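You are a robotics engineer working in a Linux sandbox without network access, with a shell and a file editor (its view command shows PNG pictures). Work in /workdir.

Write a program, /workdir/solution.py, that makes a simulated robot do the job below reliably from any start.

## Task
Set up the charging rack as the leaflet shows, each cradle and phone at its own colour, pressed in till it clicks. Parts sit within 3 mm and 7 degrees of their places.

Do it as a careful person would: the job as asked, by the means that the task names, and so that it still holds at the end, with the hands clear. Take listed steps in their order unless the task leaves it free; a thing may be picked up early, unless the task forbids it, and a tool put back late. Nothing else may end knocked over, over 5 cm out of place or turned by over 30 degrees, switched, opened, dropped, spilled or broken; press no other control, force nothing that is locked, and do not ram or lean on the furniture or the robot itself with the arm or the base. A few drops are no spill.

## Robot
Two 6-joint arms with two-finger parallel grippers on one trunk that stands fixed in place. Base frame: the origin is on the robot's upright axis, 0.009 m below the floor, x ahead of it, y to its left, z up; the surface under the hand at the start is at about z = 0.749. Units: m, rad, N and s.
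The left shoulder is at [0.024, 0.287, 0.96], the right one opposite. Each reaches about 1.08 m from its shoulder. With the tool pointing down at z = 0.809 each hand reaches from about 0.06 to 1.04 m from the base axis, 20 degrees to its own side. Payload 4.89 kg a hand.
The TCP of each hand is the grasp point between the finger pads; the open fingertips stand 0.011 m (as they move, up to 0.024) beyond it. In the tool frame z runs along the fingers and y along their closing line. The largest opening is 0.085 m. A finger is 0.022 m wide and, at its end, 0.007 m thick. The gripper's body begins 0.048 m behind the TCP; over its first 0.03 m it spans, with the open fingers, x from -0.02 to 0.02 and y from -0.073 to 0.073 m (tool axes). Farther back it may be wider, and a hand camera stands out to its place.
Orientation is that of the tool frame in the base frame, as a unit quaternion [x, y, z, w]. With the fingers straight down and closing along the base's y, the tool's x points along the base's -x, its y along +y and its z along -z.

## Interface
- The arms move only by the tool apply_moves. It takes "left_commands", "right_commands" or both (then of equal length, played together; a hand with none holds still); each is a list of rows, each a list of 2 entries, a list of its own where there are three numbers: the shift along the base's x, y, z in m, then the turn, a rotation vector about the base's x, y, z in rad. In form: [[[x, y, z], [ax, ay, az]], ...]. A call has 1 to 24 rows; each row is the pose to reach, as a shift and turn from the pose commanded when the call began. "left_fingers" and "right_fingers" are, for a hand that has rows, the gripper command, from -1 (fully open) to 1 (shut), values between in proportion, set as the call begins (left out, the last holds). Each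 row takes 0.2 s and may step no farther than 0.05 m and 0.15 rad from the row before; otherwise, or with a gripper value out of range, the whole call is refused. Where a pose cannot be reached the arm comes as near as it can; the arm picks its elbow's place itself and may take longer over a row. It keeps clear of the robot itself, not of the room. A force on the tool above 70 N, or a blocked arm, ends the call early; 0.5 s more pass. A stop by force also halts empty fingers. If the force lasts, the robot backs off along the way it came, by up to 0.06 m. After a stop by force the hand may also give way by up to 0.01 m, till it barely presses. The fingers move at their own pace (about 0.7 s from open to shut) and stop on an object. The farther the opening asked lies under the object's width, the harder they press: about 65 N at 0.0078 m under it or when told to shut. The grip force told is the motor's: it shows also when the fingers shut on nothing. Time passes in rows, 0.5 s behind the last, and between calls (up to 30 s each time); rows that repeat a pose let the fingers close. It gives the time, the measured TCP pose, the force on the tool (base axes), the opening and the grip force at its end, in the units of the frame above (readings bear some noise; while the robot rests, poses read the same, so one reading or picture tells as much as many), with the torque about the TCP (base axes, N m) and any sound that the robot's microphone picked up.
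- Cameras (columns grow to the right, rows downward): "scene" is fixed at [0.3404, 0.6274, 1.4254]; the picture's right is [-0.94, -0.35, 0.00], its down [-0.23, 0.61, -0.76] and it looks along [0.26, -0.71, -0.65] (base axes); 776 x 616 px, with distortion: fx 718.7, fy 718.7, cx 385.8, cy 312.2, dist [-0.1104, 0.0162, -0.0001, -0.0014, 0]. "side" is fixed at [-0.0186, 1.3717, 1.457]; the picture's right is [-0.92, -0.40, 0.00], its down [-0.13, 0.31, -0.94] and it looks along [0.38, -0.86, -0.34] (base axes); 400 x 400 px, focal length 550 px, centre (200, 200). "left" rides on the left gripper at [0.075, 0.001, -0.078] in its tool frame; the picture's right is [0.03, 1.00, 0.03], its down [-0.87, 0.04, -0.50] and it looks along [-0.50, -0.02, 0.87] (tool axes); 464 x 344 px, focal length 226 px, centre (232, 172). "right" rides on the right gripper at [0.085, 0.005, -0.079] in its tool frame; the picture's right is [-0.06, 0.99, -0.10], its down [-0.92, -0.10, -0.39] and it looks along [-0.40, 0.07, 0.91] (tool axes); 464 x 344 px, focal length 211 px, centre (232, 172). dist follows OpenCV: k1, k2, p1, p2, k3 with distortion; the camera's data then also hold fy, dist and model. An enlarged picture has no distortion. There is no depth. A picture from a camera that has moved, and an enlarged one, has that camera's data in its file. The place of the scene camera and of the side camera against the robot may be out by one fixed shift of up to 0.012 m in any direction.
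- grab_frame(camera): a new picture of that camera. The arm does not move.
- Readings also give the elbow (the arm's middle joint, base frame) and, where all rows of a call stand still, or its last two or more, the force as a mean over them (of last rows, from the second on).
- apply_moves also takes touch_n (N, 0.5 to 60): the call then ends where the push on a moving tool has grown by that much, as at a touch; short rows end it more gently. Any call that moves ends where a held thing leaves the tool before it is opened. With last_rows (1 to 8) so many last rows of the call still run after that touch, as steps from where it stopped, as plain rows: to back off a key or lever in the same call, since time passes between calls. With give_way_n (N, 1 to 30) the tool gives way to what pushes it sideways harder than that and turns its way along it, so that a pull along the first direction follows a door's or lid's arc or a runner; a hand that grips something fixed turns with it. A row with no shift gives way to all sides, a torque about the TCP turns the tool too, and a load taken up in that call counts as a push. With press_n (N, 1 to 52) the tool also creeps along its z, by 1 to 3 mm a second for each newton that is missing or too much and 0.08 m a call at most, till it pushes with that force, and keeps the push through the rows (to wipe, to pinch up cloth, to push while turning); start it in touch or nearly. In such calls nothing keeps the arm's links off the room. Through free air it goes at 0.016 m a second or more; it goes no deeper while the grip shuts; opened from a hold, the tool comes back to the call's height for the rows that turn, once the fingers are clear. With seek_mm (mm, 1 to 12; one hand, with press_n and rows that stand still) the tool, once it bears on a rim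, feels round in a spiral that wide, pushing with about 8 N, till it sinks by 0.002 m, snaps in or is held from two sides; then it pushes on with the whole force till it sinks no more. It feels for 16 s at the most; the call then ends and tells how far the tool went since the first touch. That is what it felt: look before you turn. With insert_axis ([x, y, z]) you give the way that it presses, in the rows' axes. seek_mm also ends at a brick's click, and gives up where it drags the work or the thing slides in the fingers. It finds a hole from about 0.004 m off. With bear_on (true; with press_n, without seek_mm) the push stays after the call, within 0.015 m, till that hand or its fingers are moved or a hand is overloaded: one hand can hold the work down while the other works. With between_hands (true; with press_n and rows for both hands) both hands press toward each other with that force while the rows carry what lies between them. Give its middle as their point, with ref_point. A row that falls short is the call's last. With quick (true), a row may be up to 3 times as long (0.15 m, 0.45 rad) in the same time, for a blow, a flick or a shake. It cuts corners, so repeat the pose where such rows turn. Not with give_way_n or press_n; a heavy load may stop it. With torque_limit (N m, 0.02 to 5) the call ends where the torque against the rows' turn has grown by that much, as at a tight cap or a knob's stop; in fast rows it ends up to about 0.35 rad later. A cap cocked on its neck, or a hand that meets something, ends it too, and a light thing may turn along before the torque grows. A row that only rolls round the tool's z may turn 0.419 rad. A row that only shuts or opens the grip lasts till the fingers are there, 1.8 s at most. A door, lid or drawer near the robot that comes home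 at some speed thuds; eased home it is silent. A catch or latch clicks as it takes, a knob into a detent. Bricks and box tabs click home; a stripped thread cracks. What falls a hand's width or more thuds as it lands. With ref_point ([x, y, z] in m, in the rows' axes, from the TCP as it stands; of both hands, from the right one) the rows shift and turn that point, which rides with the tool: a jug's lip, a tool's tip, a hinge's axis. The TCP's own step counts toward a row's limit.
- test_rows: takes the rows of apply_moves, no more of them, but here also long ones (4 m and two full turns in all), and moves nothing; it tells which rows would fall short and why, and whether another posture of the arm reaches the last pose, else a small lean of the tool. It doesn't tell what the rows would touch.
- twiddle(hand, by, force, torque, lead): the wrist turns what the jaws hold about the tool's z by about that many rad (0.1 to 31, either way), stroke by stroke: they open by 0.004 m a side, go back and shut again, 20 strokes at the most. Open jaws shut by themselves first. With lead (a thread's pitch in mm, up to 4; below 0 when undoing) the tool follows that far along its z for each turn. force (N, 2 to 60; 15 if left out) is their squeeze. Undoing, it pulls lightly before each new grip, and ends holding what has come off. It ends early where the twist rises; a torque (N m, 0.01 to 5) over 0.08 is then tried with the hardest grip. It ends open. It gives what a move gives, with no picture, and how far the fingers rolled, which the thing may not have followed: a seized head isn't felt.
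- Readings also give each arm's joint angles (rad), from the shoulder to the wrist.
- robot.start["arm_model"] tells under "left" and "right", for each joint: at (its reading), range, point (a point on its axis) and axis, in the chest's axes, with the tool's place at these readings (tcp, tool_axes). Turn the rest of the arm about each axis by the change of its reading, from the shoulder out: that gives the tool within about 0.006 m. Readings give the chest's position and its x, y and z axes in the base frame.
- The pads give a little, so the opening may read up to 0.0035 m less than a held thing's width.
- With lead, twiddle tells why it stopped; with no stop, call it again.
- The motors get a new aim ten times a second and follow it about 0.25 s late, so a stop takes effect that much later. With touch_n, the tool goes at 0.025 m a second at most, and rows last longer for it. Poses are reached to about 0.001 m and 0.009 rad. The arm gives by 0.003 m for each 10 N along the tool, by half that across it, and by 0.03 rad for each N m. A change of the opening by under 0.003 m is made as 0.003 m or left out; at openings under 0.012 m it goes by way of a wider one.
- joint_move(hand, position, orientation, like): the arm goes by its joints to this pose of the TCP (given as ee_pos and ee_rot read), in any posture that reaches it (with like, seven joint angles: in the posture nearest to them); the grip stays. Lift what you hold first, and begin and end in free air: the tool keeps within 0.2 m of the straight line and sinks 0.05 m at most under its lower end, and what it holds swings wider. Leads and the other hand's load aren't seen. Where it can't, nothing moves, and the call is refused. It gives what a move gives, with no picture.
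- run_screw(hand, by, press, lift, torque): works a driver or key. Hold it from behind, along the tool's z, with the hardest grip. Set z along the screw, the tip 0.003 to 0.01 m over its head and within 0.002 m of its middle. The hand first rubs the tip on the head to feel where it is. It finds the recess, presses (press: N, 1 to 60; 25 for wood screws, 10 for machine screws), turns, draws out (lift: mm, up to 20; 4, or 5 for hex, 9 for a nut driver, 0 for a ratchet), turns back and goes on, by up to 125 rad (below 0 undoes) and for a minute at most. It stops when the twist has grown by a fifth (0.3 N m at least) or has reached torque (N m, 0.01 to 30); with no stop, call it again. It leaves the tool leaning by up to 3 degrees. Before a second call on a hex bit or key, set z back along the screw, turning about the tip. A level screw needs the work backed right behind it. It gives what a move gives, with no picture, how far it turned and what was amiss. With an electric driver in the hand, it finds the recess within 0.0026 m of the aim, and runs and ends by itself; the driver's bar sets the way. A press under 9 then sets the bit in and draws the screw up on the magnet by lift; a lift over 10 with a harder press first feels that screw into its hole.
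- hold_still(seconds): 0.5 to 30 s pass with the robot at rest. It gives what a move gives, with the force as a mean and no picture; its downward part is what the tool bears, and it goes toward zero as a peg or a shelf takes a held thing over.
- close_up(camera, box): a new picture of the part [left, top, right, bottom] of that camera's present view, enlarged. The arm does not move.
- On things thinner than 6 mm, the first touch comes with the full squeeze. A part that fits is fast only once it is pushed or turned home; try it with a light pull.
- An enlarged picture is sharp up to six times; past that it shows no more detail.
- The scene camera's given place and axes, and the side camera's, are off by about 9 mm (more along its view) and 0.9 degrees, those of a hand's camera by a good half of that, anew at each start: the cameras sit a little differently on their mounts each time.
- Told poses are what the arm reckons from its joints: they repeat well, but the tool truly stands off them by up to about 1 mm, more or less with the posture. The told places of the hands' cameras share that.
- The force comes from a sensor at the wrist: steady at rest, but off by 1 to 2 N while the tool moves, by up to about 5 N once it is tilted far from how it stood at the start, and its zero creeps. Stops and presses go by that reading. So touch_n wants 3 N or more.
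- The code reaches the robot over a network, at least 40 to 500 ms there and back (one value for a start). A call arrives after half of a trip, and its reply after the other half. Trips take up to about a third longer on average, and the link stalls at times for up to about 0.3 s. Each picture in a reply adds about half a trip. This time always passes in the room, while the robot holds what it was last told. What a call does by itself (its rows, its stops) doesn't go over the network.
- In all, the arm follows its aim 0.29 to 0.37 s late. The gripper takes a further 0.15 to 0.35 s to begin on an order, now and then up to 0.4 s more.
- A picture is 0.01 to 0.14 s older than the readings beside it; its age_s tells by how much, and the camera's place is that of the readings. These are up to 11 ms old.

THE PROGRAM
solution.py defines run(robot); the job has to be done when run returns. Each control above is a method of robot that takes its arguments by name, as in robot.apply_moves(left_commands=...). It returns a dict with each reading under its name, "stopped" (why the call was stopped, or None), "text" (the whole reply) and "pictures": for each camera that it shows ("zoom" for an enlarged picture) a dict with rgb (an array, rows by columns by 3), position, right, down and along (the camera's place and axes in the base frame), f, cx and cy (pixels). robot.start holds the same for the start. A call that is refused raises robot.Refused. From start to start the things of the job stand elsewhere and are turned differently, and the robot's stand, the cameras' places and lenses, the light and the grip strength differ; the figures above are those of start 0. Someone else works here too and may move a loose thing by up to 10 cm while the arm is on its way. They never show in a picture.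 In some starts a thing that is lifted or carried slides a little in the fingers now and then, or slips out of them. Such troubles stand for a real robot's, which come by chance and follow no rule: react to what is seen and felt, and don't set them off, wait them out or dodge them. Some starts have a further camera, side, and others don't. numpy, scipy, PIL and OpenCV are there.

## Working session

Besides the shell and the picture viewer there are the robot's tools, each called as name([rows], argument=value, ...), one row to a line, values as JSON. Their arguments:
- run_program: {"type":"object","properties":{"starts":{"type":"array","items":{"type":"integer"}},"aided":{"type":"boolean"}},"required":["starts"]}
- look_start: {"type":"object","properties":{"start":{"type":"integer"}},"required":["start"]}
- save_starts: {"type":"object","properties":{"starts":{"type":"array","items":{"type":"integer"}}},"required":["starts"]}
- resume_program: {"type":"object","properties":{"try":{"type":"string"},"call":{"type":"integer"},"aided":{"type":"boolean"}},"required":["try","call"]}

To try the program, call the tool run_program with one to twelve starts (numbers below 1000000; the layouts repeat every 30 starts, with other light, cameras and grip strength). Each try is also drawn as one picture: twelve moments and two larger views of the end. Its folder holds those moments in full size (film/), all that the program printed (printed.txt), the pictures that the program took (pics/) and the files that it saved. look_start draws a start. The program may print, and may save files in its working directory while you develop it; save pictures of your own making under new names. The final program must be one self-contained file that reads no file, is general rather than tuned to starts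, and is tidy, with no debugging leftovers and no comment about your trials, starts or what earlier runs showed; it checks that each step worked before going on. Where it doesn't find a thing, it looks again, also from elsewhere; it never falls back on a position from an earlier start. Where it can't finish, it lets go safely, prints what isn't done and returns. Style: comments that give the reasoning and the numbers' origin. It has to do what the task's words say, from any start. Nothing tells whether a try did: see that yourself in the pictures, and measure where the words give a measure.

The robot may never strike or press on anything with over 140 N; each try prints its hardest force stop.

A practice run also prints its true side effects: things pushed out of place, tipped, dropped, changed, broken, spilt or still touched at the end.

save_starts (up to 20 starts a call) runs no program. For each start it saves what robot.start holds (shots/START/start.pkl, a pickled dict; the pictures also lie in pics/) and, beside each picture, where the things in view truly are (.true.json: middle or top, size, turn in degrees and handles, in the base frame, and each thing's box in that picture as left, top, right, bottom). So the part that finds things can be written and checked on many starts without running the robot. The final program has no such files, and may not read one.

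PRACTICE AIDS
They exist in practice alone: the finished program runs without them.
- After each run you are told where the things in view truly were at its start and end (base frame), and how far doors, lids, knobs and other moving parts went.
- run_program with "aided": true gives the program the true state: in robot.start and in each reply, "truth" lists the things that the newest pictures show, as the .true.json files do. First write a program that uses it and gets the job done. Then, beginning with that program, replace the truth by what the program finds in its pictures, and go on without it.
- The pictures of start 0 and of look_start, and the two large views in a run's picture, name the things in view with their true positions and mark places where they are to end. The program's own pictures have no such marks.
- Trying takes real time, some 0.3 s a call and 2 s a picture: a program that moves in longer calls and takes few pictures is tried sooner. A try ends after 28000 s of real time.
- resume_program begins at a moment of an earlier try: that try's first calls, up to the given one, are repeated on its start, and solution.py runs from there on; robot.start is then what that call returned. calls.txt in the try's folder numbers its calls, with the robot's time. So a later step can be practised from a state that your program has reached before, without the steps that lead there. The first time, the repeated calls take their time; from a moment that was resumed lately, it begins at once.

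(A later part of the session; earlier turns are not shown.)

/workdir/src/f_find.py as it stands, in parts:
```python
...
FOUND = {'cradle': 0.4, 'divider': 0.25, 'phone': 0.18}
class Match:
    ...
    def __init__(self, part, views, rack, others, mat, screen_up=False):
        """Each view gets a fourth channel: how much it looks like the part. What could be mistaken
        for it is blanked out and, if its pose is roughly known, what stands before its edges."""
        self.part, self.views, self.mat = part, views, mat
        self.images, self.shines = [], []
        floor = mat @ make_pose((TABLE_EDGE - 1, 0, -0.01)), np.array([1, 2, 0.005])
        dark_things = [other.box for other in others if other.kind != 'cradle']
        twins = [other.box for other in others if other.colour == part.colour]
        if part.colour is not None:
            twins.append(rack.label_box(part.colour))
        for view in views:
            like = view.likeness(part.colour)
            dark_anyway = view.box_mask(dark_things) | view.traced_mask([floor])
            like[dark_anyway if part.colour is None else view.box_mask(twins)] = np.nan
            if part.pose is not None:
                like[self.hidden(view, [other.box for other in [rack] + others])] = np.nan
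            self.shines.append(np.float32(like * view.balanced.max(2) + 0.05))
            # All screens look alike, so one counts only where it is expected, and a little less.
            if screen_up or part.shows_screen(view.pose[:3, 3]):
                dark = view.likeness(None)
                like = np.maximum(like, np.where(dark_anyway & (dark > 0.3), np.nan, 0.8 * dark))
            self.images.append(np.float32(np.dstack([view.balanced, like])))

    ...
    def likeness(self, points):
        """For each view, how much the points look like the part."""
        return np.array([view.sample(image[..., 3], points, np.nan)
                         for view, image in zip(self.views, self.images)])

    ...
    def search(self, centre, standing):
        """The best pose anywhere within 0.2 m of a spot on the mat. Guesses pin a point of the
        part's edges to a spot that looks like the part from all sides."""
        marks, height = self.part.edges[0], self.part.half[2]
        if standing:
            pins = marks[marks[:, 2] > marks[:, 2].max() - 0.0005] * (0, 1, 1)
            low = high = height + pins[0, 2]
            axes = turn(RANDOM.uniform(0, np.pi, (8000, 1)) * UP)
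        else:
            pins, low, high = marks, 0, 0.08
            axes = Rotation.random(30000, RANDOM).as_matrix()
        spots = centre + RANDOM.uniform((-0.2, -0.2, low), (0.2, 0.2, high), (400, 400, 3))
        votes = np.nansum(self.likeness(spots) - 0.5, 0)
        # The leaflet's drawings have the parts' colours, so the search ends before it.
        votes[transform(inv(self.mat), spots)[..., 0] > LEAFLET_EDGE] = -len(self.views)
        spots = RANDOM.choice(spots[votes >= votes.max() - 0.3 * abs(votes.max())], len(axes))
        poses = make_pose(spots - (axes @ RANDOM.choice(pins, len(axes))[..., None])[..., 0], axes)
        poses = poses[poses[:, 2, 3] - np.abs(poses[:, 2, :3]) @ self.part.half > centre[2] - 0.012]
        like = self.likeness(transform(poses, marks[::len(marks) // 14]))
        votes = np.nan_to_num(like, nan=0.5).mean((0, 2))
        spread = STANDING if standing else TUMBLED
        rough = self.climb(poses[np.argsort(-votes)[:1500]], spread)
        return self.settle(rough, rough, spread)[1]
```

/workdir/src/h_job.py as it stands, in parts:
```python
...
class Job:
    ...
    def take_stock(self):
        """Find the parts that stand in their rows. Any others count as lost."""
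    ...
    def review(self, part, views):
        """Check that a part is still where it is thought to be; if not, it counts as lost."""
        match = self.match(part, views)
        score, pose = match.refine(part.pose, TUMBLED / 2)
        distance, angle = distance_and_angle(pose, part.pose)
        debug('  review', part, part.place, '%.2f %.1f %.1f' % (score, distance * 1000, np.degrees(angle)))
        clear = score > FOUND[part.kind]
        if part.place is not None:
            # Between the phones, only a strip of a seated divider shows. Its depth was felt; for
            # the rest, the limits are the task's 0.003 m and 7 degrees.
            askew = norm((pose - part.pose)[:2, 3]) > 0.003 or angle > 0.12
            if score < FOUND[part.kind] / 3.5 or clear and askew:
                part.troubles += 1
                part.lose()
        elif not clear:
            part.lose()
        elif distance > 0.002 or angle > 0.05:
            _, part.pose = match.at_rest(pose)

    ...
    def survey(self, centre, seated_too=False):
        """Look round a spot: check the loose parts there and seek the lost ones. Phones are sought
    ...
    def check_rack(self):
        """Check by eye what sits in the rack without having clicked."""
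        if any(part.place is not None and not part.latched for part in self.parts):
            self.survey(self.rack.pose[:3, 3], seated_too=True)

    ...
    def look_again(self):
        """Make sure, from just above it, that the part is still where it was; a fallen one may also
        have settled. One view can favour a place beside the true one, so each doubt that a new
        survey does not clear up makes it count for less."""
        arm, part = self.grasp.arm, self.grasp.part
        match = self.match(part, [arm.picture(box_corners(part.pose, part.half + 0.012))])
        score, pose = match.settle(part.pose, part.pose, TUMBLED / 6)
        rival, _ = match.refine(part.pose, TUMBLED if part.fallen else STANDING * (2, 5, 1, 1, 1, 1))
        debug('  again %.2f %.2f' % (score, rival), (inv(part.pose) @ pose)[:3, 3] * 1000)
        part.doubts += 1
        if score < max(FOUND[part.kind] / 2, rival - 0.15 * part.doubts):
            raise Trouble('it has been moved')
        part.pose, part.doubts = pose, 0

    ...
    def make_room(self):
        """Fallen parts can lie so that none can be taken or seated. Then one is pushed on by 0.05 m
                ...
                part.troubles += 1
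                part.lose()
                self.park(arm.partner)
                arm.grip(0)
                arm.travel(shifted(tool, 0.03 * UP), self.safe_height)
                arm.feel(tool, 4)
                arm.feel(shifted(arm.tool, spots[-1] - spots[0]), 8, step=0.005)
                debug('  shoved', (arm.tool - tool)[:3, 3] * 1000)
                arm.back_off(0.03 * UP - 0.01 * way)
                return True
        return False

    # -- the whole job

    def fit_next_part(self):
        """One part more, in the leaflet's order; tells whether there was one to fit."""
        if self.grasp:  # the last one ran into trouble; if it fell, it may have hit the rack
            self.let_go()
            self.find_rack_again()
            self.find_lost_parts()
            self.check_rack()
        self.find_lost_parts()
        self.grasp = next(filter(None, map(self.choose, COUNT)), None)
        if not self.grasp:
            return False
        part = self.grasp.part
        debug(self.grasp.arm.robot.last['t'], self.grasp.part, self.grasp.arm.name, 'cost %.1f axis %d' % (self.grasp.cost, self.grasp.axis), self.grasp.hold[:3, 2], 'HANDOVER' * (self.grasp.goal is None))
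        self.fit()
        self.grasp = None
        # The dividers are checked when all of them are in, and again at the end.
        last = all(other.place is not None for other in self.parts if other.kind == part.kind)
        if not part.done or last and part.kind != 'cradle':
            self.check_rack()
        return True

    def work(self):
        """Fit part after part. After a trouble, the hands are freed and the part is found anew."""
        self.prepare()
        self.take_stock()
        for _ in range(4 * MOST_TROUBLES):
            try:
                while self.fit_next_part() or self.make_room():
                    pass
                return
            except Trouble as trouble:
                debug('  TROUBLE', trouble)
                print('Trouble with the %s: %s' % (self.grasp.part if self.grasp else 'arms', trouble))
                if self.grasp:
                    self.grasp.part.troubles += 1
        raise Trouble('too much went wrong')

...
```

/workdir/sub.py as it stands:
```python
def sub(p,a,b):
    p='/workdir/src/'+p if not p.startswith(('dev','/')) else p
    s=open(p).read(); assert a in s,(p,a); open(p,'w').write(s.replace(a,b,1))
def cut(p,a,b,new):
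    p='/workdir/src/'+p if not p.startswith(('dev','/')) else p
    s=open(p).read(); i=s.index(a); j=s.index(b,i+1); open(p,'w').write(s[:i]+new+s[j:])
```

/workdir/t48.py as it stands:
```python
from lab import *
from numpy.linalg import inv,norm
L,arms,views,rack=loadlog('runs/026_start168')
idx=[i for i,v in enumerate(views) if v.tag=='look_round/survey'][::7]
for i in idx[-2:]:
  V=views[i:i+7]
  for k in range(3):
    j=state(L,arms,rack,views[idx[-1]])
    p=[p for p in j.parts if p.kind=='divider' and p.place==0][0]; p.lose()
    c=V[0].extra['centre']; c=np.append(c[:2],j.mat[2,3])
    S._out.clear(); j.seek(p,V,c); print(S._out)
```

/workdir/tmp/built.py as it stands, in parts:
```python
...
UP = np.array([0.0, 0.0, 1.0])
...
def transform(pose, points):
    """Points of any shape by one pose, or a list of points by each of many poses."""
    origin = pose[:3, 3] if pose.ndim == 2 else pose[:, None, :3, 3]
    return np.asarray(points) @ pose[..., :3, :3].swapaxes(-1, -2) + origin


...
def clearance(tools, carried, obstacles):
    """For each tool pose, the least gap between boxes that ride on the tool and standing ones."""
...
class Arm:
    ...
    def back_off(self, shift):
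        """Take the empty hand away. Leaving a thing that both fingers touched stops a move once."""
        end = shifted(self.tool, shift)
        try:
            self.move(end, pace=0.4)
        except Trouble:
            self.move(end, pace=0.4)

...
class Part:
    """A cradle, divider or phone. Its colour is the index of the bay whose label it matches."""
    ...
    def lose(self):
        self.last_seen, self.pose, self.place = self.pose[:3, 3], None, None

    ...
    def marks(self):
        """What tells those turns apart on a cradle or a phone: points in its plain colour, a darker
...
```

```bash
cd /workdir && export OMP_NUM_THREADS=1 && python3 - <<'E'
from sub import *
sub('f_find.py',"""        self.images, self.shines = [], []
""","""        self.images, self.shines = [], []
        self.solids = [other.box for other in others if other.latched]
""")
sub('f_find.py',"""        like = self.likeness(transform(poses, marks[::len(marks) // 14]))
""","""        poses = poses[clearance(poses, [(np.eye(4), self.part.half)], self.solids) > -0.004]
        like = self.likeness(transform(poses, marks[::len(marks) // 14]))
""")
sub('f_find.py',"""        poses = poses[poses[:, 2, 3] - np.abs""","""        # It is not deep in the mat, nor in a part that has clicked in.
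        poses = poses[poses[:, 2, 3] - np.abs""")
E
python3 t48.py
```

```text
['  fits [21, 49, 2]', '  search divider 0.49 [807.372 -25.816 774.885] [-88.399   0.754 -46.744]']
['  fits [26, 47, 2]', '  search divider 0.47 [802.126 -24.355 785.708] [-71.304  68.693 -14.038]']
['  fits [20, 44, 2]', '  search divider 0.44 [803.311 -23.935 771.497] [-95.171 -16.377  25.965]']
['  fits [7, 36, -1]', '  search divider 0.36 [801.048 -22.147 775.921] [-89.894 -43.807   0.12 ]']
['  fits [24, 41, -1]', '  search divider 0.41 [807.996 -22.474 775.753] [96.521  2.274 26.05 ]']
['  fits [6, 37, -1]', '  search divider 0.37 [801.779 -22.006 774.193] [-91.835 -39.567  -0.862]']
```

```bash
cd /workdir && export OMP_NUM_THREADS=1 && python3 - <<'E'
from sub import *
sub('f_find.py',"""        poses = poses[clearance(poses, [(np.eye(4), self.part.half)], self.solids) > -0.004]
""","")
sub('f_find.py',"""        # It is not deep in the mat, nor in a part that has clicked in.
""","")
sub('f_find.py',"""        votes = np.nan_to_num(like, nan=0.5).mean((0, 2))
""","""        impossible = clearance(poses, [(np.eye(4), self.part.half)], self.solids) < -0.004
        votes = np.nan_to_num(like, nan=0.5).mean((0, 2)) - impossible
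""")
cut('h_job.py',"            # Between the phones, only a strip","        elif not clear:","""            # Its depth was felt; for the rest, the limits are the task's 0.003 m and 7 degrees. Beside
            # a phone, only a strip of a divider shows, which measures a third less well.
            askew = max(norm((pose - part.pose)[:2, 3]) / 0.003, angle / 0.12)
            if score < FOUND[part.kind] / 3.5:
                part.lose()
            elif askew > (1 if clear else 1.33):
                part.pose, part.place = pose, None
            part.troubles += part.place is None
""")
sub('h_job.py',"""                arm.back_off(0.03 * UP - 0.01 * way)
                return True
        return False
""","""                arm.back_off(0.03 * UP - 0.01 * way)
                return True
        return False

    def doubt_fallen_parts(self):
        \"\"\"One that can be neither taken nor pushed may have been seen wrongly, or have settled since.
        So it is sought anew; tells whether there was one.\"\"\"
        for part in self.parts:
            if part.waiting and part.fallen:
                part.troubles += 1
                part.lose()
                self.survey(part.last_seen)
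                return True
        return False
""")
sub('h_job.py',"while self.fit_next_part() or self.make_room():","while self.fit_next_part() or self.make_room() or self.doubt_fallen_parts():")
E
cat mkresume.py; cat dev_drop.py; grep -n "" runs/026_start168/calls.txt | sed -n '1,3p'
```

```text
# usage: mkresume.py run:time ...  -> dev_state.py with the job's state at the first look_again after each time; prints the call to resume at
import pickle,sys,base64,zlib,numpy as np
states=[]
for a in sys.argv[1:]:
    d,t=a.split(':'); L=pickle.load(open('runs/'+d+'/log.pkl','rb')); t=float(t)
    e=[e for e in L['log'] if e['reading']['t']>t][0]
    k=max(i for i,(n,kw,r) in enumerate(L['calls']) if n=='apply_moves' and r['t']<=t+0.01); r=L['calls'][k][2]
    st={x:L['start'][x] for x in ('arm_model','chest position','left_ee_pos','left_ee_rot','right_ee_pos','right_ee_rot')}
    st['pictures']={c:{**L['start']['pictures'][c],'rgb':0*L['start']['pictures'][c]['rgb']} for c in ('left','right')}
    states.append(dict(start=st,extra=e['extra'],err=L['err'],rack=L['rack'],colours=L['colours'],key=np.r_[r['left_ee_pos'],r['right_ee_pos']])); print(d,'call',k+1,r['t'])
open('dev_state.py','w').write('import base64,zlib\nSTATES=pickle.loads(zlib.decompress(base64.b64decode(%r)))\n'%base64.b64encode(zlib.compress(pickle.dumps(states)))+'''
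class Resumed(Job):
    def __init__(self, spy):
        now = spy.start; s = min(STATES, key=lambda s: norm(s['key'] - np.r_[now['left_ee_pos'], now['right_ee_pos']])); e = s['extra']
        spy.start = {**now, **s['start']}; super().__init__(spy)
        for a in (self.left, self.right): a.reading = now; a.mount_error = s['err'][a.name]; a.white, a.hues = s['colours'][a.name]
        self.mat, scale = s['rack']; self.rack = Rack(np.eye(4), PITCH * scale); self.rack.pose = e['rack']
        self.parts = [Part(k, c, scale, p) for k, c, p in e['parts']]
        for p, x in zip(self.parts, e['places']): p.place = x; p.latched = x is not None and p.kind != 'divider'; p.last_seen = e['centre']
    def prepare(self): pass
    def take_stock(self): pass
_run = run
def run(robot): _run(robot, MAKE)
MAKE = Resumed
''')
_run = run
class Dropper(Job):
    """opens the fingers at a random moment early in some carries"""
    def __init__(self, robot):
        super().__init__(robot)
        self.rng = np.random.default_rng(int(abs(robot.start['pictures']['left']['position'][0]) * 1e6) + SEED)
        self.todo = {k: int(self.rng.integers(6 if k == 'divider' else 5)) for k in KINDS}
    def carry(self, end, planned=None):
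        g = self.grasp; arm = g.arm; k = g.part.kind
        if planned and self.todo.get(k) == sum(p.place is not None for p in self.parts if p.kind == k):
            del self.todo[k]; follow = arm.follow
            def cutshort(poses, **o):
                del arm.follow
                first = int(np.argmax(poses[:, 2, 3] > arm.tool[2, 3] + 0.025))
                n = min(first + int(self.rng.integers(0, ROWS_LATER)), len(poses) - 2); debug('  INDUCED', n, len(poses))
                follow(poses[:n + 1]); w = g.width + 0.006
                follow(poses[n + 1:n + 3], **{arm.name + '_fingers': max(-1, 1 - 2 * w / FULL_OPENING)}); arm.grip(w); arm.grip(0)
                return 'induced: the held thing left the tool'
            arm.follow = cutshort
        super().carry(end, planned)
def run(robot): _run(robot, Dropper)
SEED, KINDS, ROWS_LATER = 1, list(ROWS), 16
1:1 1.7 s apply_moves
2:2 4.6 s apply_moves
3:3 4.7 s close_up
```

```bash
cd /workdir && export OMP_NUM_THREADS=1 && python3 - <<'E'
from sub import *
cut('h_job.py',"""        for part in self.parts:
            if part.waiting and part.fallen:
                part.troubles += 1""","    # -- the whole job","""        fallen = [part for part in self.parts if part.waiting and part.fallen]
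        if fallen:
            part = min(fallen, key=lambda part: part.troubles)
            part.troubles += 1
            part.lose()
            self.survey(part.last_seen)
        return bool(fallen)

""")
sub('h_job.py',"""        # The dividers are checked when all of them are in, and again at the end.
""","""        # The rack is checked after a troublesome part, when all dividers are in, and at the end.
""")
sub('h_job.py',"if not part.done or last and part.kind != 'cradle':","if part.troubles or not part.done or last and part.kind != 'cradle':")
sub('/workdir/mkresume.py',"self.parts = [Part(k, c, scale, p) for k, c, p in e['parts']]","self.parts = [Part(k, c, scale) for k, c, p in e['parts']]\n        for q, (k, c, p) in zip(self.parts, e['parts']): q.pose = p; q.troubles = int(p is None or p[2, 2] < 0.9)")
sub('/workdir/mkresume.py',"    def take_stock(self): pass","    def take_stock(self): self.check_rack()")
E
python3 mkresume.py 026_start168:985.5 026_start154:1489.0 && ./mkd.sh dev_run.py dev_state.py
```

```text
026_start168 call 524 985.5
026_start154 call 601 1489.0
```

resume_program(try="026_start168", call=524, aided=true)

```text
start 168: the program ran to its end; ended at 2193 s after 623 calls; force stops 0; side effects: none; picture: runs/027_start168/film.png
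truly, at the start (base frame, m): grey divider middle [0.593, 0.239, 0.767], turned 151.0 degrees; grey divider middle [0.632, 0.252, 0.767], turned -171.0 degrees; grey divider middle [0.674, 0.259, 0.767], turned -171.0 degrees; grey divider middle [0.716, 0.266, 0.767], turned -38.0 degrees; grey divider middle [0.758, 0.273, 0.767], turned 162.0 degrees; grey divider middle [0.8, 0.279, 0.767], turned -171.0 degrees; red cradle middle [0.672, 0.052, 0.751], turned -62.0 degrees; red phone middle [0.763, -0.158, 0.801], turned 138.0 degrees; orange cradle middle [0.648, -0.068, 0.751], turned -97.0 degrees; orange phone middle [0.713, -0.166, 0.801], turned -171.0 degrees; yellow cradle middle [0.633, 0.101, 0.751], turned -70.0 degrees; yellow phone middle [0.875, -0.135, 0.801], turned -72.0 degrees; green cradle middle [0.636, 0.167, 0.751], turned -44.0 degrees; green phone middle [0.663, -0.174, 0.801], turned 136.0 degrees; pink cradle middle [0.66, -0.013, 0.751], turned 70.0 degrees; pink phone middle [0.814, -0.15, 0.801], turned 9.0 degrees
truly, at the end (base frame, m): grey divider middle [0.809, 0.001, 0.778], turned 99.0 degrees; grey divider middle [0.795, 0.086, 0.778], turned 99.0 degrees; grey divider middle [0.788, 0.129, 0.778], turned -81.0 degrees; grey divider middle [0.816, -0.046, 0.778], turned 99.0 degrees; grey divider middle [0.802, 0.042, 0.778], turned 99.0 degrees; grey divider middle [0.781, 0.173, 0.778], turned -81.0 degrees; red cradle middle [0.784, 0.151, 0.762], turned -81.0 degrees; red phone middle [0.784, 0.151, 0.823], turned -81.0 degrees; orange cradle middle [0.791, 0.108, 0.762], turned -81.0 degrees; orange phone middle [0.791, 0.108, 0.823], turned -81.0 degrees; yellow cradle middle [0.798, 0.064, 0.762], turned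 -81.0 degrees; yellow phone middle [0.798, 0.064, 0.823], turned -81.0 degrees; green cradle middle [0.805, 0.02, 0.762], turned -81.0 degrees; green phone middle [0.805, 0.02, 0.823], turned -81.0 degrees; pink cradle middle [0.813, -0.024, 0.762], turned 99.0 degrees; pink phone middle [0.813, -0.024, 0.823], turned -80.0 degrees
Not done: the divider
VERDICT 16 [('grey divider', np.float64(4.3), 0, 7)]
```

resume_program(try="026_start154", call=601, aided=true)

```text
start 154: the program ran to its end; ended at 1898 s after 175 calls; force stops 0; side effects: none; picture: runs/028_start154/film.png
truly, at the start (base frame, m): grey divider middle [0.424, 0.219, 0.784], turned 141.0 degrees; grey divider middle [0.473, 0.233, 0.784], turned 141.0 degrees; grey divider middle [0.51, 0.211, 0.784], turned -178.0 degrees; grey divider middle [0.538, 0.224, 0.784], turned 177.0 degrees; grey divider middle [0.603, 0.232, 0.784], turned -44.0 degrees; grey divider middle [0.654, 0.215, 0.784], turned 177.0 degrees; red cradle middle [0.44, 0.001, 0.767], turned -91.0 degrees; red phone middle [0.441, -0.231, 0.818], turned 2.0 degrees; orange cradle middle [0.43, 0.05, 0.767], turned 80.0 degrees; orange phone middle [0.661, -0.22, 0.818], turned -47.0 degrees; yellow cradle middle [0.445, 0.117, 0.767], turned 85.0 degrees; yellow phone middle [0.599, -0.226, 0.818], turned 132.0 degrees; green cradle middle [0.44, -0.135, 0.767], turned -15.0 degrees; green phone middle [0.541, -0.223, 0.818], turned 111.0 degrees; pink cradle middle [0.469, -0.042, 0.767], turned 100.0 degrees; pink phone middle [0.494, -0.229, 0.818], turned -178.0 degrees
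truly, at the end (base frame, m): grey divider middle [0.612, -0.029, 0.795], turned 92.0 degrees; grey divider middle [0.614, -0.074, 0.795], turned 92.0 degrees; grey divider middle [0.608, 0.109, 0.795], turned -88.0 degrees; grey divider middle [0.609, 0.064, 0.795], turned 92.0 degrees; grey divider middle [0.615, -0.12, 0.795], turned -88.0 degrees; grey divider middle [0.611, 0.017, 0.795], turned -88.0 degrees; red cradle middle [0.608, 0.086, 0.778], turned -88.0 degrees; red phone middle [0.608, 0.086, 0.841], turned -88.0 degrees; orange cradle middle [0.61, 0.04, 0.778], turned 92.0 degrees; orange phone middle [0.61, 0.04, 0.841], turned -88.0 degrees; yellow cradle middle [0.611, -0.005, 0.778], turned 92.0 degrees; yellow phone middle [0.611, -0.005, 0.841], turned -88.0 degrees; green cradle middle [0.613, -0.051, 0.778], turned 92.0 degrees; green phone middle [0.613, -0.051, 0.841], turned -88.0 degrees; pink cradle middle [0.614, -0.097, 0.778], turned 92.0 degrees; pink phone middle [0.614, -0.097, 0.841], turned -88.0 degrees
VERDICT 16 []
```

```bash
cd /workdir && cut -c1-130 runs/027_start168/debug.txt | grep -v "merit\|review divider [2-5]\|held\|pressed" | head -70
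```

```text
  review divider 1 0.11 4.0 6.4
  review divider None 0.44 0.2 0.6
  review phone for bay 3 from the right None 0.54 1.4 2.2
1001.0 phone for bay 3 from the right right cost 3.7 axis 1 [-1.  -0.  -0.3] HANDOVER
  again 0.63 0.64 [-0.3 -0.3 -0. ]
  short -5.2
  proud 2.4 []
  review divider None 0.18 1.4 3.4
  review divider None 0.18 3.2 4.1
  fits [11, 46, 5, 4]
  search divider 0.46 [808.5 -33.1 777.7] [99.6  0.8  8.8]
  fits [25, 23, 0, 3]
  search divider 0.25 [757.8 -29.6 767. ] False
  review divider None 0.50 0.9 2.2
  fits [24, 24, 0, 8]
  search divider 0.24 [757.4 -26.9 767. ] False
  fits [28, 33, 0, 1]
  search divider 0.33 [757.1 -21.7 777.2] [-34.  -36.9 -86.5]
1285.6 phone for bay 5 from the right right cost 0.2 axis 0 [ 0.   0.3 -1. ] 
  again 0.87 0.86 [ 0.4 -0.  -0.1]
  short 0.5
  proud 0.9 []
1342.6 phone for bay 4 from the right right cost -0.0 axis 0 [ 0.   0.3 -1. ] 
  again 0.93 0.93 [ 0.1 -0.  -0. ]
  short -0.3
  proud 1.6 []
1389.1 SHOVE divider right [-0.3  1.   0. ] 0.023544586338949573
  shoved [-15.1  57.1  -0.5]
  review divider None 0.17 5.8 5.4
  review phone for bay 1 from the right None 0.40 0.4 0.3
  fits [30, 44, 7, 13]
  search divider 0.44 [807.7 -32.9 775.4] [-99.9  -0.8   4.4]
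  fits [27, 36, 0, 11]
  search divider 0.36 [807.4   0.2 777.2] [-15.9   3.7  98.7]
1431.1 divider left cost 7.2 axis 1 [1. 0. 0.] HANDOVER
  again 0.52 0.61 [-0.2 -0.5  0.1]
  short -4.9
  proud 7.3 []
  proud 7.6 []
  proud 8.3 []
  proud 7.0 []
  proud 0.4 []
  review divider None 0.27 1.3 1.1
  review divider 0 0.52 1.2 0.6
1584.8 divider right cost 5.0 axis 1 [ 0.5 -0.  -0.9] 
  again 0.00 0.00 [-0. -0. -0.]
  TROUBLE it has been moved
  fits [27, 29, 7]
  search divider 0.29 [808.4  -0.1 779.8] [-14.9   3.2  98.8]
  review divider None 0.28 0.9 1.7
  review divider 0 0.52 1.0 1.2
1660.6 divider right cost 5.5 axis 1 [ 0.5 -0.  -0.9] 
  again 0.00 0.00 [0. 0. 0.]
  TROUBLE it has been moved
  fits [29, 29, 12]
  search divider 0.29 [808.    1.1 776. ] [-10.5  -0.9  99.4]
  review divider None 0.26 2.1 2.3
  review divider 0 0.52 1.7 1.2
1733.4 divider right cost 6.4 axis 1 [ 0.5 -0.  -0.9] 
  again 0.00 0.00 [0. 0. 0.]
  TROUBLE it has been moved
  fits [25, 24, 7]
  search divider 0.25 [810.9   0.8 773.9] [-11.3  -3.9  99.3]
  review divider None 0.24 1.1 1.7
  review divider 0 0.52 1.4 1.0
  fits [18, 25, 3]
  search divider 0.25 [807.4   2.2 780.5] False
  fits [27, 26, 6]
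  search divider 0.27 [809.6   0.6 776.6] [-11.5  -2.   99.3]
1831.8 divider left cost 8.5 axis 1 [ 0.3 -0.  -1. ] 
```

```bash
cd /workdir && export OMP_NUM_THREADS=1 && python3 - <<'E'
from sub import *
sub('h_job.py',"""        have settled. One view can favour a place beside the true one, so each doubt that a new
        survey does not clear up makes it count for less.\"\"\"""","""        have settled. One view can favour a place beside the true one or miss the part, so each doubt
        that a new survey does not clear up makes it count for less, and after two for nothing.\"\"\"""")
sub('h_job.py',"        if score < max(FOUND[part.kind] / 2, rival","        if part.doubts <= 2 and score < max(FOUND[part.kind] / 2, rival")
E
python3 mkresume.py 027_start168:1584.8 && ./mkd.sh dev_run.py dev_state.py; head -2 runs/027_start168/calls.txt; grep " 1584.8 s" runs/027_start168/calls.txt
```

```text
027_start168 call 303 1584.8
1 1.7 s apply_moves
2 4.6 s apply_moves
827 1584.8 s apply_moves
```

resume_program(try="027_start168", call=827, aided=true)

```text
start 168: the program ran to its end; ended at 1921 s after 199 calls; force stops 0; side effects: none; picture: runs/029_start168/film.png
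truly, at the start (base frame, m): grey divider middle [0.593, 0.239, 0.767], turned 151.0 degrees; grey divider middle [0.632, 0.252, 0.767], turned -171.0 degrees; grey divider middle [0.674, 0.259, 0.767], turned -171.0 degrees; grey divider middle [0.716, 0.266, 0.767], turned -38.0 degrees; grey divider middle [0.758, 0.273, 0.767], turned 162.0 degrees; grey divider middle [0.8, 0.279, 0.767], turned -171.0 degrees; red cradle middle [0.672, 0.052, 0.751], turned -62.0 degrees; red phone middle [0.763, -0.158, 0.801], turned 138.0 degrees; orange cradle middle [0.648, -0.068, 0.751], turned -97.0 degrees; orange phone middle [0.713, -0.166, 0.801], turned -171.0 degrees; yellow cradle middle [0.633, 0.101, 0.751], turned -70.0 degrees; yellow phone middle [0.875, -0.135, 0.801], turned -72.0 degrees; green cradle middle [0.636, 0.167, 0.751], turned -44.0 degrees; green phone middle [0.663, -0.174, 0.801], turned 136.0 degrees; pink cradle middle [0.66, -0.013, 0.751], turned 70.0 degrees; pink phone middle [0.814, -0.15, 0.801], turned 9.0 degrees
truly, at the end (base frame, m): grey divider middle [0.809, -0.002, 0.778], turned 99.0 degrees; grey divider middle [0.795, 0.086, 0.778], turned 99.0 degrees; grey divider middle [0.788, 0.129, 0.778], turned -81.0 degrees; grey divider middle [0.817, -0.046, 0.778], turned 99.0 degrees; grey divider middle [0.802, 0.042, 0.778], turned 99.0 degrees; grey divider middle [0.781, 0.173, 0.778], turned -81.0 degrees; red cradle middle [0.784, 0.151, 0.762], turned -81.0 degrees; red phone middle [0.784, 0.151, 0.823], turned -81.0 degrees; orange cradle middle [0.791, 0.108, 0.762], turned -81.0 degrees; orange phone middle [0.791, 0.108, 0.823], turned -81.0 degrees; yellow cradle middle [0.798, 0.064, 0.762], turned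 -81.0 degrees; yellow phone middle [0.798, 0.064, 0.823], turned -81.0 degrees; green cradle middle [0.806, 0.019, 0.762], turned -81.0 degrees; green phone middle [0.806, 0.019, 0.823], turned -81.0 degrees; pink cradle middle [0.813, -0.024, 0.762], turned 99.0 degrees; pink phone middle [0.813, -0.024, 0.823], turned -81.0 degrees
VERDICT 16 []
```

```bash
cd /workdir && rm -rf tmp/src_v9 && cp -r src tmp/src_v9 && cat src/b_arm.py src/c_view.py
```

```text
# ------------------------------------------------------------------------------------- robot

def tip_reach(opening):
    """How far the fingertips stand beyond the TCP. They swing on links of 0.057 m, which gives
    the described figures: 0.011 m open and 0.024 m shut."""
    return np.sqrt(0.057 ** 2 - (opening / 2 - 0.005) ** 2) - 0.0323


def told_pose(picture):
    axes = np.column_stack([picture['right'], picture['down'], picture['along']])
    return make_pose(picture['position'], Rotation.from_matrix(axes).as_matrix())


Posture = collections.namedtuple('Posture', 'heading slack roll elbow_out housing')


class Arm:
    """One arm with its gripper and camera."""

    def __init__(self, robot, name):
        self.robot, self.name = robot, name
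        self.side = 1 if name == 'left' else -1
        self.reading = robot.start
        self.sounds = []
        self.lens = robot.start['pictures'][name]
        self.mount = inv(self.tool) @ told_pose(self.lens)
        self.mount_error = np.eye(4)
        self.white = self.hues = None  # of the rack and its labels, as this camera shows them
        self.partner = None

        # Upper arm and forearm move in an upright plane; the wrist stands off it and ahead.
        model = robot.start['arm_model'][name]
        points, axes = np.array(model['point']), np.array(model['axis'])
        self.shoulder = points[0] + robot.start['chest position']
        self.length = sum(norm(np.cross(points[b] - points[a], axes[3])) for a, b in ((1, 3), (3, 4)))
        self.wrist_aside = abs((points[6] - points[0]) @ axes[3])
        self.wrist_ahead = abs((points[6] - points[5]) @ axes[5])
        self.hand_length = abs((model['tcp'] - points[5]) @ axes[6])
        self.roll_limit = model['range'][6][1]

    @property
    def tool(self):
        return make_pose(self.reading[self.name + '_ee_pos'],
                         Rotation.from_quat(self.reading[self.name + '_ee_rot']).as_matrix())

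    @property
    def opening(self):
        return self.reading[self.name + '_width']

    @property
    def force(self):
        return np.array(self.reading[self.name + '_force'])

    @property
    def clicked(self):
        """A latch snaps as it takes and pops as it lets go."""
        return [sound for sound in self.sounds if sound in ('snap', 'pop')][-1:] == ['snap']

    def boxes(self, opening, held=None):
        """The hand's shape in the tool frame, from pictures of it and from touching an edge with
        it. With a held width, the fingers' boxes take in their way there."""
        outer = opening / 2
        inner = outer if held is None else held / 2
        tip, root, widest = tip_reach(2 * inner), tip_reach(opening) - 0.038, 0.063 + 0.3 * outer
        finger = [(HALF_PAD, outer + 0.0075, root, tip),                     # pad
                  (0.0075, outer + 0.0142, root, tip - 0.006),               # its backing
                  (0.015, outer + 0.034, -0.048, tip - 0.038),               # knuckle
                  (0.015, (outer + 0.034 + widest) / 2, -0.06, tip - 0.05)]  # outer link
        spans = [((-x, side * inner, back), (x, side * y, front))
                 for x, y, back, front in finger for side in (-1, 1)]
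        lens = self.mount[:3, 3]
        spans += [((-0.02, -widest, -0.1), (0.02, widest, -0.048)),           # palm, drive links
                  ((-0.055, -0.04, -0.3), (0.04, 0.04, -0.082)),              # body and wrist
                  (lens - (0.045, 0.018, 0.04), lens + (0.015, 0.018, 0.0))]  # camera
        return [(make_pose(np.add(a, b) / 2), np.abs(np.subtract(b, a)) / 2) for a, b in spans]

    @property
    def standing_boxes(self):
        return [(self.tool @ pose, half) for pose, half in self.boxes(self.opening)]

    def posture(self, tool):
        """Closed-form inverse kinematics, as far as needed: the heading of the arm's plane, the
        length that upper arm and forearm have to spare, the last joint's roll, how far an elbow
        behind the shoulder swings outward, and the pose of the housing before the wrist."""
        fingers = tool[..., :3, 2]
        wrist = tool[..., :3, 3] - self.hand_length * fingers - self.shoulder
        heading = (np.arctan2(wrist[..., 1], wrist[..., 0]) + self.side * np.arcsin(
            np.minimum(self.wrist_aside / norm(wrist[..., :2], axis=-1), 1)))
        normal = np.stack([-np.sin(heading), np.cos(heading), 0 * heading], -1)
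        ahead = unit(np.cross(fingers, normal))
        span = wrist - self.wrist_ahead * ahead + self.side * self.wrist_aside * normal
        roll = np.arctan2(-(ahead * tool[..., :3, 1]).sum(-1), -(ahead * tool[..., :3, 0]).sum(-1))
        housing = make_pose(self.shoulder + span - self.side * self.wrist_aside / 2 * normal,
                            np.stack([ahead, normal, np.cross(ahead, normal)], -1))
        length = norm(span, axis=-1)
        rise = np.arcsin(span[..., 2] / length) + np.arccos(np.minimum(length / self.length, 1))
        elbow_out = self.side * np.sin(heading) * np.minimum(np.cos(rise), 0) * self.length / 2
        return Posture(heading, self.length - length, roll, elbow_out, housing)

    def reaches(self, tool, spare=0.006):
        """With 0.006 m to spare the elbow is still bent by 0.24 rad and follows well. A wall may
        stand within 0.1 m of the shoulder, so the elbow is kept in."""
        _, slack, roll, elbow_out, _ = self.posture(tool)
        return ((slack > spare) & (slack < 0.6) & (np.abs(roll) < self.roll_limit - 0.1)
                & (elbow_out < 0.05))

    def wrist_room(self, tools, obstacles):
        """How far the housing before the wrist stays from things."""
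        housing = np.eye(4), np.array([0.055, 0.115, 0.045])
        return clearance(self.posture(tools).housing, [housing], obstacles)

    def lean_and_yaw(self, tool):
        """A pose's turn as a lean from the vertical and a yaw, the yaw counted so that going
        from one to another never passes the wrist's stop."""
        lean = swing(-UP, tool[:3, 2])
        level = turn(-lean) @ tool[:3, :3]
        posture = self.posture(tool)
        yaw, about = np.arctan2(-level[1, 0], -level[0, 0]), posture.heading + posture.roll
        return np.append(lean, about + wrap(yaw - about))

    def between(self, start, end, shares):
        """Poses at these shares of the way from one pose to another."""
        first, last = (np.append(p[:3, 3], self.lean_and_yaw(p)) for p in (start, end))
        steps = first + np.outer(shares, last - first)
        return make_pose(steps[:, :3], turn(steps[:, 3:6]) @ turn(steps[:, 6:] * UP) @ TOOL_DOWN)

    def send(self, rows, **options):
        try:
            self.reading = self.robot.apply_moves(**{self.name + '_commands': rows}, **options)
        except self.robot.Refused as refusal:
            raise Trouble(refusal) from refusal
        if 'heard' in self.reading:
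            self.sounds += str(self.reading['heard']).replace(',', ' ').split()
        return self.reading['stopped']

    def follow(self, poses, **options):
        """Play poses as rows; gives the reason of a stop, or None. Rows count from the measured
        pose, so that each move also takes out what the one before fell short by."""
        origin = self.tool
        for chunk in np.array_split(poses, -(-len(poses) // 24)):
            rows = [[(p[:3, 3] - origin[:3, 3]).tolist(), turn_between(origin, p).tolist()]
                    for p in chunk]
            stopped = self.send(rows, **options)
            if stopped:
                return stopped
            origin = chunk[-1]
        return None

    def move(self, *waypoints, pace=1.0, rest=0):
        """Go through free air, easing in and out at each waypoint. Easing makes the longest row
        1.5 times the mean, which at full pace stays under the limits of 0.05 m and 0.15 rad.
        Downward, where things stand, it goes slower."""
        poses = [self.tool]
        for end in waypoints:
            change = self.lean_and_yaw(end) - self.lean_and_yaw(poses[-1])
            shift = end[:3, 3] - poses[-1][:3, 3]
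            angle = norm(change[:3]) + abs(change[3])
            rows = max(norm(shift) / 0.032, -shift[2] / 0.02, angle / 0.095)
            shares = np.linspace(0, 1, int(rows / pace) + 2)[1:]
            poses.extend(self.between(poses[-1], end, shares ** 2 * (3 - 2 * shares)))
        stopped = self.follow(np.array(poses[1:] + poses[-1:] * rest))
        if stopped:
            raise Trouble(stopped)

    def feel(self, end, force, step=0.002):
        """Go slowly towards a pose; tells whether something ended the way early."""
        distance, angle = distance_and_angle(self.tool, end)
        shares = np.linspace(0, 1, int(max(distance / step, angle / 0.05)) + 2)[1:]
        return self.follow(self.between(self.tool, end, shares), touch_n=force) is not None

    def press(self, most, way):
        """Push down in steps of about 5 N till a click, the most force or the end of the way, then
        take the load off. The arm gives by 0.0003 m a newton along the tool and by half that across
        it, so each step also eases what sideways force there is beyond the sensor's 1.5 N of error."""
        start, idle, sent = self.tool[:3, 3], self.force, np.zeros(3)
        for _ in range(20):
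            load = self.force - idle
            if self.clicked or load[2] > most or start[2] - self.tool[2, 3] > way:
                break
            step = 0.00015 * (load - load.clip(-1.5, 1.5)) * (1, 1, 0) - 0.0023 * UP
            if self.send([[(share * step).tolist(), [0, 0, 0]] for share in (0.5, 1)]):
                return  # a stop takes the load off by itself
            sent += step
        back = self.tool[:3, 3] - start - sent
        debug('  pressed', self.force - idle, (self.tool[:3, 3] - start) * 1000, sent * 1000, self.sounds)
        self.send([[(share * back).tolist(), [0, 0, 0]] for share in (0.3, 0.6, 0.9)])

    def back_off(self, shift):
        """Take the empty hand away. Leaving a thing that both fingers touched stops a move once."""
        end = shifted(self.tool, shift)
        try:
            self.move(end, pace=0.4)
        except Trouble:
            self.move(end, pace=0.4)

    def grip(self, opening):
        command = float(np.clip(1 - 2 * opening / FULL_OPENING, -1, 1))
        self.send([[[0, 0, 0], [0, 0, 0]]] * 3, **{self.name + '_fingers': command})

    def within_reach(self, tool):
        """The pose, drawn towards the shoulder as far as it takes to reach it."""
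        inward = unit((self.shoulder - tool[:3, 3]) * (1, 1, 0))
        for _ in range(60):
            if self.posture(tool).slack > 0.004:
                break
            tool = shifted(tool, 0.005 * inward)
        return tool

    def travel(self, end, height, **options):
        """Go to a pose with the TCP no lower than a height on the level part of the way."""
        ends = [self.within_reach(shifted(p, (height - p[2, 3]) * UP))
                for p in (self.tool, end) if p[2, 3] < height - 0.002]
        self.move(*ends, end, **options)

    def viewing_pose(self, target, eye, yaw):
        """A tool pose that has the camera at or near an eye point, looking at a target.

        The part of the picture that the fingers leave free has its middle about 0.26 rad from the
        tool's z, so that ray is aimed. The roll about it is the reachable one nearest to the yaw.
        Where none will do, the eye retreats towards the middle of the arm's reach.
        """
        rolls = np.linspace(-np.pi, np.pi, 72, endpoint=False)
        inward = (self.shoulder - eye) * (1, 1, 0)
        for retreat in np.arange(0, 0.5, 0.02):
            place = eye + retreat * unit(inward) * np.sign(norm(inward) - 0.6)
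            ray = unit(target - place)
            across = unit(np.cross(ray, -turn(yaw * UP)[:, 0]))
            axes = (turn(rolls[:, None] * ray) @ np.column_stack([np.cross(across, ray), across, ray])
                    @ turn([0, 0.26, 0]))
            tools = make_pose(place - axes @ self.mount[:3, 3], axes)
            cost = np.where(self.reaches(tools, 0.01), np.abs(rolls), np.inf)
            if cost.min() < 0.3 + 5 * retreat:
                return tools[cost.argmin()]
        raise Trouble('the %s camera cannot be brought to bear' % self.name)

    def picture(self, points):
        """A view from this hand's camera, enlarged so that it just holds the points. Even a whole
        one is taken as a close-up, since those have a colour cast of their own."""
        whole = View(self, self.lens, told=self.tool @ self.mount)
        pixels, size = whole.project(points), np.array(whole.rgb.shape[1::-1])
        share = np.clip((np.ptp(pixels, axis=0) / size).max(), 0.25, 0.98)
        corner = np.clip((pixels.min(0) + pixels.max(0) - share * size) / 2, 0, (1 - share) * size)
        box = [int(v) for v in (*corner, *(corner + share * size))]
        return View(self, self.robot.close_up(camera=self.name, box=box)['pictures']['zoom'])


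# ---------------------------------------------------------------------------------- pictures

def ramp(value, zero_at, one_at):
    return np.clip((value - zero_at) / (one_at - zero_at), 0, 1)


def chroma(rgb):
    """A colour as a complex number: its angle is the hue, its size how far it is from grey."""
    return rgb @ np.exp(2j * np.pi * np.arange(3) / 3).astype(np.complex64)


class View:
    """A picture from a hand's camera, with where it was taken from and where the hands stood."""

    def __init__(self, arm, picture, told=None):
        self.arm = arm
        self.hands = arm.standing_boxes + arm.partner.standing_boxes
        self.rgb = picture['rgb'].astype(np.float32)
        self.focal = picture['f']
        self.centre = np.array([picture['cx'], picture['cy']]) - 0.5  # pixel centres at integers
        self.told = told_pose(picture) if told is None else told

    @property
    def pose(self):
        return self.told @ self.arm.mount_error

    def carry(self, change):
        """Take the view along with a held thing that it shows."""
        self.told = change @ self.told
        self.hands = [(change @ pose, half) for pose, half in self.hands]

    def project(self, points):
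        local = transform(inv(self.pose), points)
        return self.centre + self.focal * local[..., :2] / np.maximum(local[..., 2:], 0.005)

    def sample(self, image, points, outside=0.0):
        """An image of this view's size, read where a two-dimensional array of points appears."""
        return cv2.remap(image, self.project(points).astype(np.float32), None, cv2.INTER_LINEAR,
                         borderMode=cv2.BORDER_CONSTANT, borderValue=(outside,) * 4)

    def hull_mask(self, points):
        hull = cv2.convexHull(np.int32(self.project(points).reshape(-1, 2) + 0.5))
        return cv2.fillConvexPoly(np.zeros(self.rgb.shape[:2], np.uint8), hull, 1) > 0

    def box_mask(self, boxes):
        """The pixels that show any of some boxes in front of the camera."""
        mask = np.zeros(self.rgb.shape[:2], bool)
        for pose, half in boxes:
            mask |= self.hull_mask(box_corners(pose, half + 0.0005))
        return mask

    def traced_mask(self, boxes):
        """The same, more coarsely, for boxes that may reach behind the camera."""
        height, width = self.rgb.shape[:2]
        pixels = np.dstack(np.meshgrid(np.arange(1.5, width, 4), np.arange(1.5, height, 4)))
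        rays = np.dstack([(pixels - self.centre) / self.focal, np.ones(pixels.shape[:2])])
        grown = [(pose, half + 0.001) for pose, half in boxes]
        hit = np.isfinite(first_hit(self.pose[:3, 3], transform(self.pose, rays), grown))
        return cv2.resize(np.float32(hit), (width, height)) > 0.3

    def hand_mask(self):
        return self.traced_mask(self.hands)

    def balanced(self):
        """The colours scaled so that the rack's white reads 1. The exposure changes with every
        picture and is read off the teal mat, whose green is half as bright as that white."""
        rgb = cv2.GaussianBlur(self.rgb, (0, 0), 0.8) / self.arm.white
        teal = (rgb[..., 1:].min(2) > 1.35 * rgb[..., 0]) & (rgb[..., 1] > 0.15)
        return rgb * (0.48 / np.percentile(rgb[teal, 1], 70) if teal.mean() > 0.02 else 1)

    def likeness(self, colour):
        """How much each pixel looks like a label's colour, or like the dividers' dark grey for
        None: 0 to 1, or NaN where a hand is in the way."""
        rgb = self.balanced
        tint, value = chroma(rgb), rgb.max(2)
        if colour is None:
            like = ramp(np.abs(tint), 0.17, 0.04) * ramp(value, 0.75, 0.35)
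        else:
            # The nearest hue wins. Besides the labels there is the mat's teal, at 187 degrees.
            off = np.abs(np.angle(tint[..., None] / np.append(self.arm.hues, np.exp(3.26j))))
            lead = np.delete(off, colour, 2).min(2) - off[..., colour]
            like = ramp(lead, -0.15, 0.15) * ramp(np.abs(tint) / (value + 0.1), 0.1, 0.25)
        return np.where(self.hand_mask, np.nan, like).astype(np.float32)
```

```bash
cd /workdir && cat src/d_rack.py; ./mk.sh; python3 lint.py; awk 'length>104' solution.py; grep -n "debug\|truth\|open(" solution.py; wc solution.py
```

```text
# ---------------------------------------------------------------------------------- the rack

def find_label_row(view, near):
    """The pose of the labels' row and their pitch, or None: five tinted patches on white, of the
    labels' size and evenly spaced, along the rack's near edge. The leaflet's are far smaller."""
    step, height = 0.001, near[2]
    grid = level_grid(make_pose(near), 0.3, 0.35, step)
    plan = cv2.GaussianBlur(view.sample(view.rgb, grid), (0, 0), 1)
    # Closing along a line that is longer than a label paints it over with the white beside it.
    lines = [cv2.line(np.zeros((37, 37), np.uint8), tuple(18 + end), tuple(18 - end), 1)
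             for end in np.int32(18 * turn(np.arange(6)[:, None] * np.pi / 6 * UP)[:, :2, 0])]
    white = np.max([cv2.morphologyEx(plan, cv2.MORPH_CLOSE, line) for line in lines], 0)
    tint = np.ptp(plan / (white + 5), axis=2) * (white.min(2) > 0.7 * white.max(2))
    for threshold in (0.2, 0.13, 0.28):  # pink, the palest label, has a tint of about 0.35
        tinted = cv2.morphologyEx(np.uint8(tint > threshold), cv2.MORPH_OPEN, np.ones((5, 5)))
        _, _, stats, centres = cv2.connectedComponentsWithStats(tinted)
        area = stats[:, cv2.CC_STAT_AREA] * step ** 2 / LABEL_SIZE.prod()
        spots = grid[0, 0, :2] + step * centres[(area > 0.4) & (area < 1.7), ::-1]
        for first, last in itertools.combinations(spots, 2):
            pitch = norm(last - first) / 4
            if not 0.8 < pitch / PITCH < 1.15:
                continue
            if norm(np.linspace(first, last, 5)[:, None] - spots, axis=2).min(1).max() < 0.003:
                left = np.append(unit(last - first), 0) * np.sign(last[1] - first[1])
                axes = np.column_stack([np.cross(left, UP), left, UP])
                return make_pose([*(first + last) / 2, height], axes), pitch
    return None


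def measure_label(view, pose, half):
    """A label's middle, its colour and the white round it, from a guess within about 3 mm; None
    if it is not there whole. The middle is the centroid of its tint, which shadows hardly move."""
    patch = level_grid(np.eye(4), *(half[:2] + 0.002), 0.00025)  # the white rim is 0.0027 wide
    beyond = (np.abs(patch) - half)[..., :2].max(2)
    for _ in range(4):
        image = view.sample(view.rgb, transform(pose, patch))
        colour, white = np.median(image[beyond < -0.003], 0), np.median(image[beyond > 0.001], 0)
        tint = colour - white * (colour @ white) / (white @ white + 1)
        if norm(tint) < 0.08 * norm(colour) + 1:
            return None
        cover = np.clip(2 * (image @ tint) / (tint @ tint) - 0.5, 0, 1)
        if not cover.any():
            return None
        shift = (patch * cover[..., None]).sum((0, 1)) / cover.sum()
        pose = pose @ make_pose(shift)
    whole = cover[beyond < -0.001].mean() > 0.93 and cover[beyond > 0.001].mean() < 0.1
    return (pose[:3, 3], colour, white) if whole and norm(shift) < 0.0002 else None


class Rack:
    """The rack's pose and scale, and the seats in it."""

    def __init__(self, row, pitch):
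        self.scale = pitch / PITCH
        self.pose = row @ make_pose(-self.scale * np.array([LABEL_X, 0, RACK_SIZE[2]]))

    @property
    def yaw(self):
        return np.arctan2(self.pose[1, 0], self.pose[0, 0])

    @property
    def box(self):
        half = self.scale * RACK_SIZE / 2
        return shifted(self.pose, half[2] * UP), half

    @property
    def labels(self):
        """The labels' middles, from right to left."""
        return self.point([[LABEL_X, (bay - 2) * PITCH, RACK_SIZE[2]] for bay in range(5)])

    def label_box(self, bay):
        return make_pose(self.labels[bay], self.pose[:3, :3]), self.scale * np.append(LABEL_SIZE, 0) / 2

    def point(self, unscaled):
        return transform(self.pose, self.scale * np.asarray(unscaled))

    def seat(self, kind, index):
        """A seated part's pose, counting from the right. The leaflet has all screens face right."""
        foot = RACK_SIZE[2] - BAY_DEPTH
        if kind == 'phone':
            foot += PART_SIZE['cradle'][2] - POCKET_DEPTH
        y = (index - (2.5 if kind == 'divider' else 2)) * PITCH
        return make_pose(self.point([0, y, foot + PART_SIZE[kind][2] / 2]),
                         turn((self.yaw - np.pi / 2) * UP))

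    def measure(self, view):
        """What measure_label gives, by bay, for each label that a view shows whole."""
        found = {bay: measure_label(view, *self.label_box(bay)) for bay in range(5)}
        return {bay: label for bay, label in found.items() if label}

    def track(self, view):
        """Follow a small shift of the rack; tells whether enough labels were seen for that."""
        found = self.measure(view)
        if len(found) < 2:
            return False
        seen, known = np.array([label[0] for label in found.values()]), self.labels[list(found)]
        levers = known - known.mean(0)
        # The added 0.001 m^2 keeps the old yaw in part where only neighbouring labels show.
        spin = turn(UP * np.cross(levers, seen)[:, 2].sum() / ((levers ** 2).sum() + 0.001))
        change = make_pose(seen.mean(0) - spin @ known.mean(0), spin)
        if norm(transform(change, known) - seen, axis=1).max() > 0.001:
            return False
        self.pose = change @ self.pose
        return True

    def anchor(self, view):
        """Shift a view so that it agrees on the labels: the two arms differ by up to 0.0015 m."""
        misses = [self.labels[bay] - label[0] for bay, label in self.measure(view).items()]
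        if misses:
            view.carry(make_pose(np.mean(misses, 0)))


def calibrate(arm, sightings):
    """Fit the camera's true seat on the hand, and the rack, to the labels' pixels in many views,
    and note how that camera shows their colours. Gives the rack, or None if the fit is poor."""
    seen = [[found[bay] for _, _, found in sightings if bay in found] for bay in range(5)]
    if len(sightings) < 6 or not all(seen):
        return None
    guess = sightings[0][1]
    pixels = [(view, list(found), view.project([label[0] for label in found.values()]))
              for view, _, found in sightings]

    def apply(values):
        arm.mount_error = make_pose(values[:3], turn(values[3:6]))
        return Rack(make_pose(values[6:9], turn(values[9] * UP)), values[10])

    def misses(values):
        labels = apply(values).labels
        # The robot's description gives the mount's spread; a label's middle is good to about 0.15 px.
        prior = 0.15 * values[:6] / np.repeat([0.006, 0.01], 3)
        return np.concatenate([(view.project(labels[bays]) - spots).ravel()
                               for view, bays, spots in pixels] + [prior])

    start = np.r_[np.zeros(6), guess.labels[2], guess.yaw, guess.scale * PITCH]
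    fit = least_squares(misses, start, x_scale=0.001, loss='soft_l1', f_scale=0.3)
    if np.median(np.abs(fit.fun)) > 0.5:
        return None
    arm.white = np.median([white for bay in seen for _, _, white in bay], 0)
    arm.hues = np.array([chroma(np.median([colour / white for _, colour, white in bay], 0))
                         for bay in seen])
    return apply(fit.x)


unused [] [] set()
 1868 11851 94771 solution.py
```

```bash
cd /workdir && ls runs | sed 's/.*start//' | sort -n | uniq | tr '\n' ' '
```

```text
0 1 2 3 4 5 6 7 8 9 10 11 12 14 15 17 30 31 33 34 35 38 40 42 44 45 47 49 62 65 66 67 69 71 73 74 76 78 90 91 92 93 94 95 96 97 98 99 105 107 130 131 132 133 134 139 150 151 153 154 156 157 158 159 160 161 162 163 164 165 166 167 168 
```

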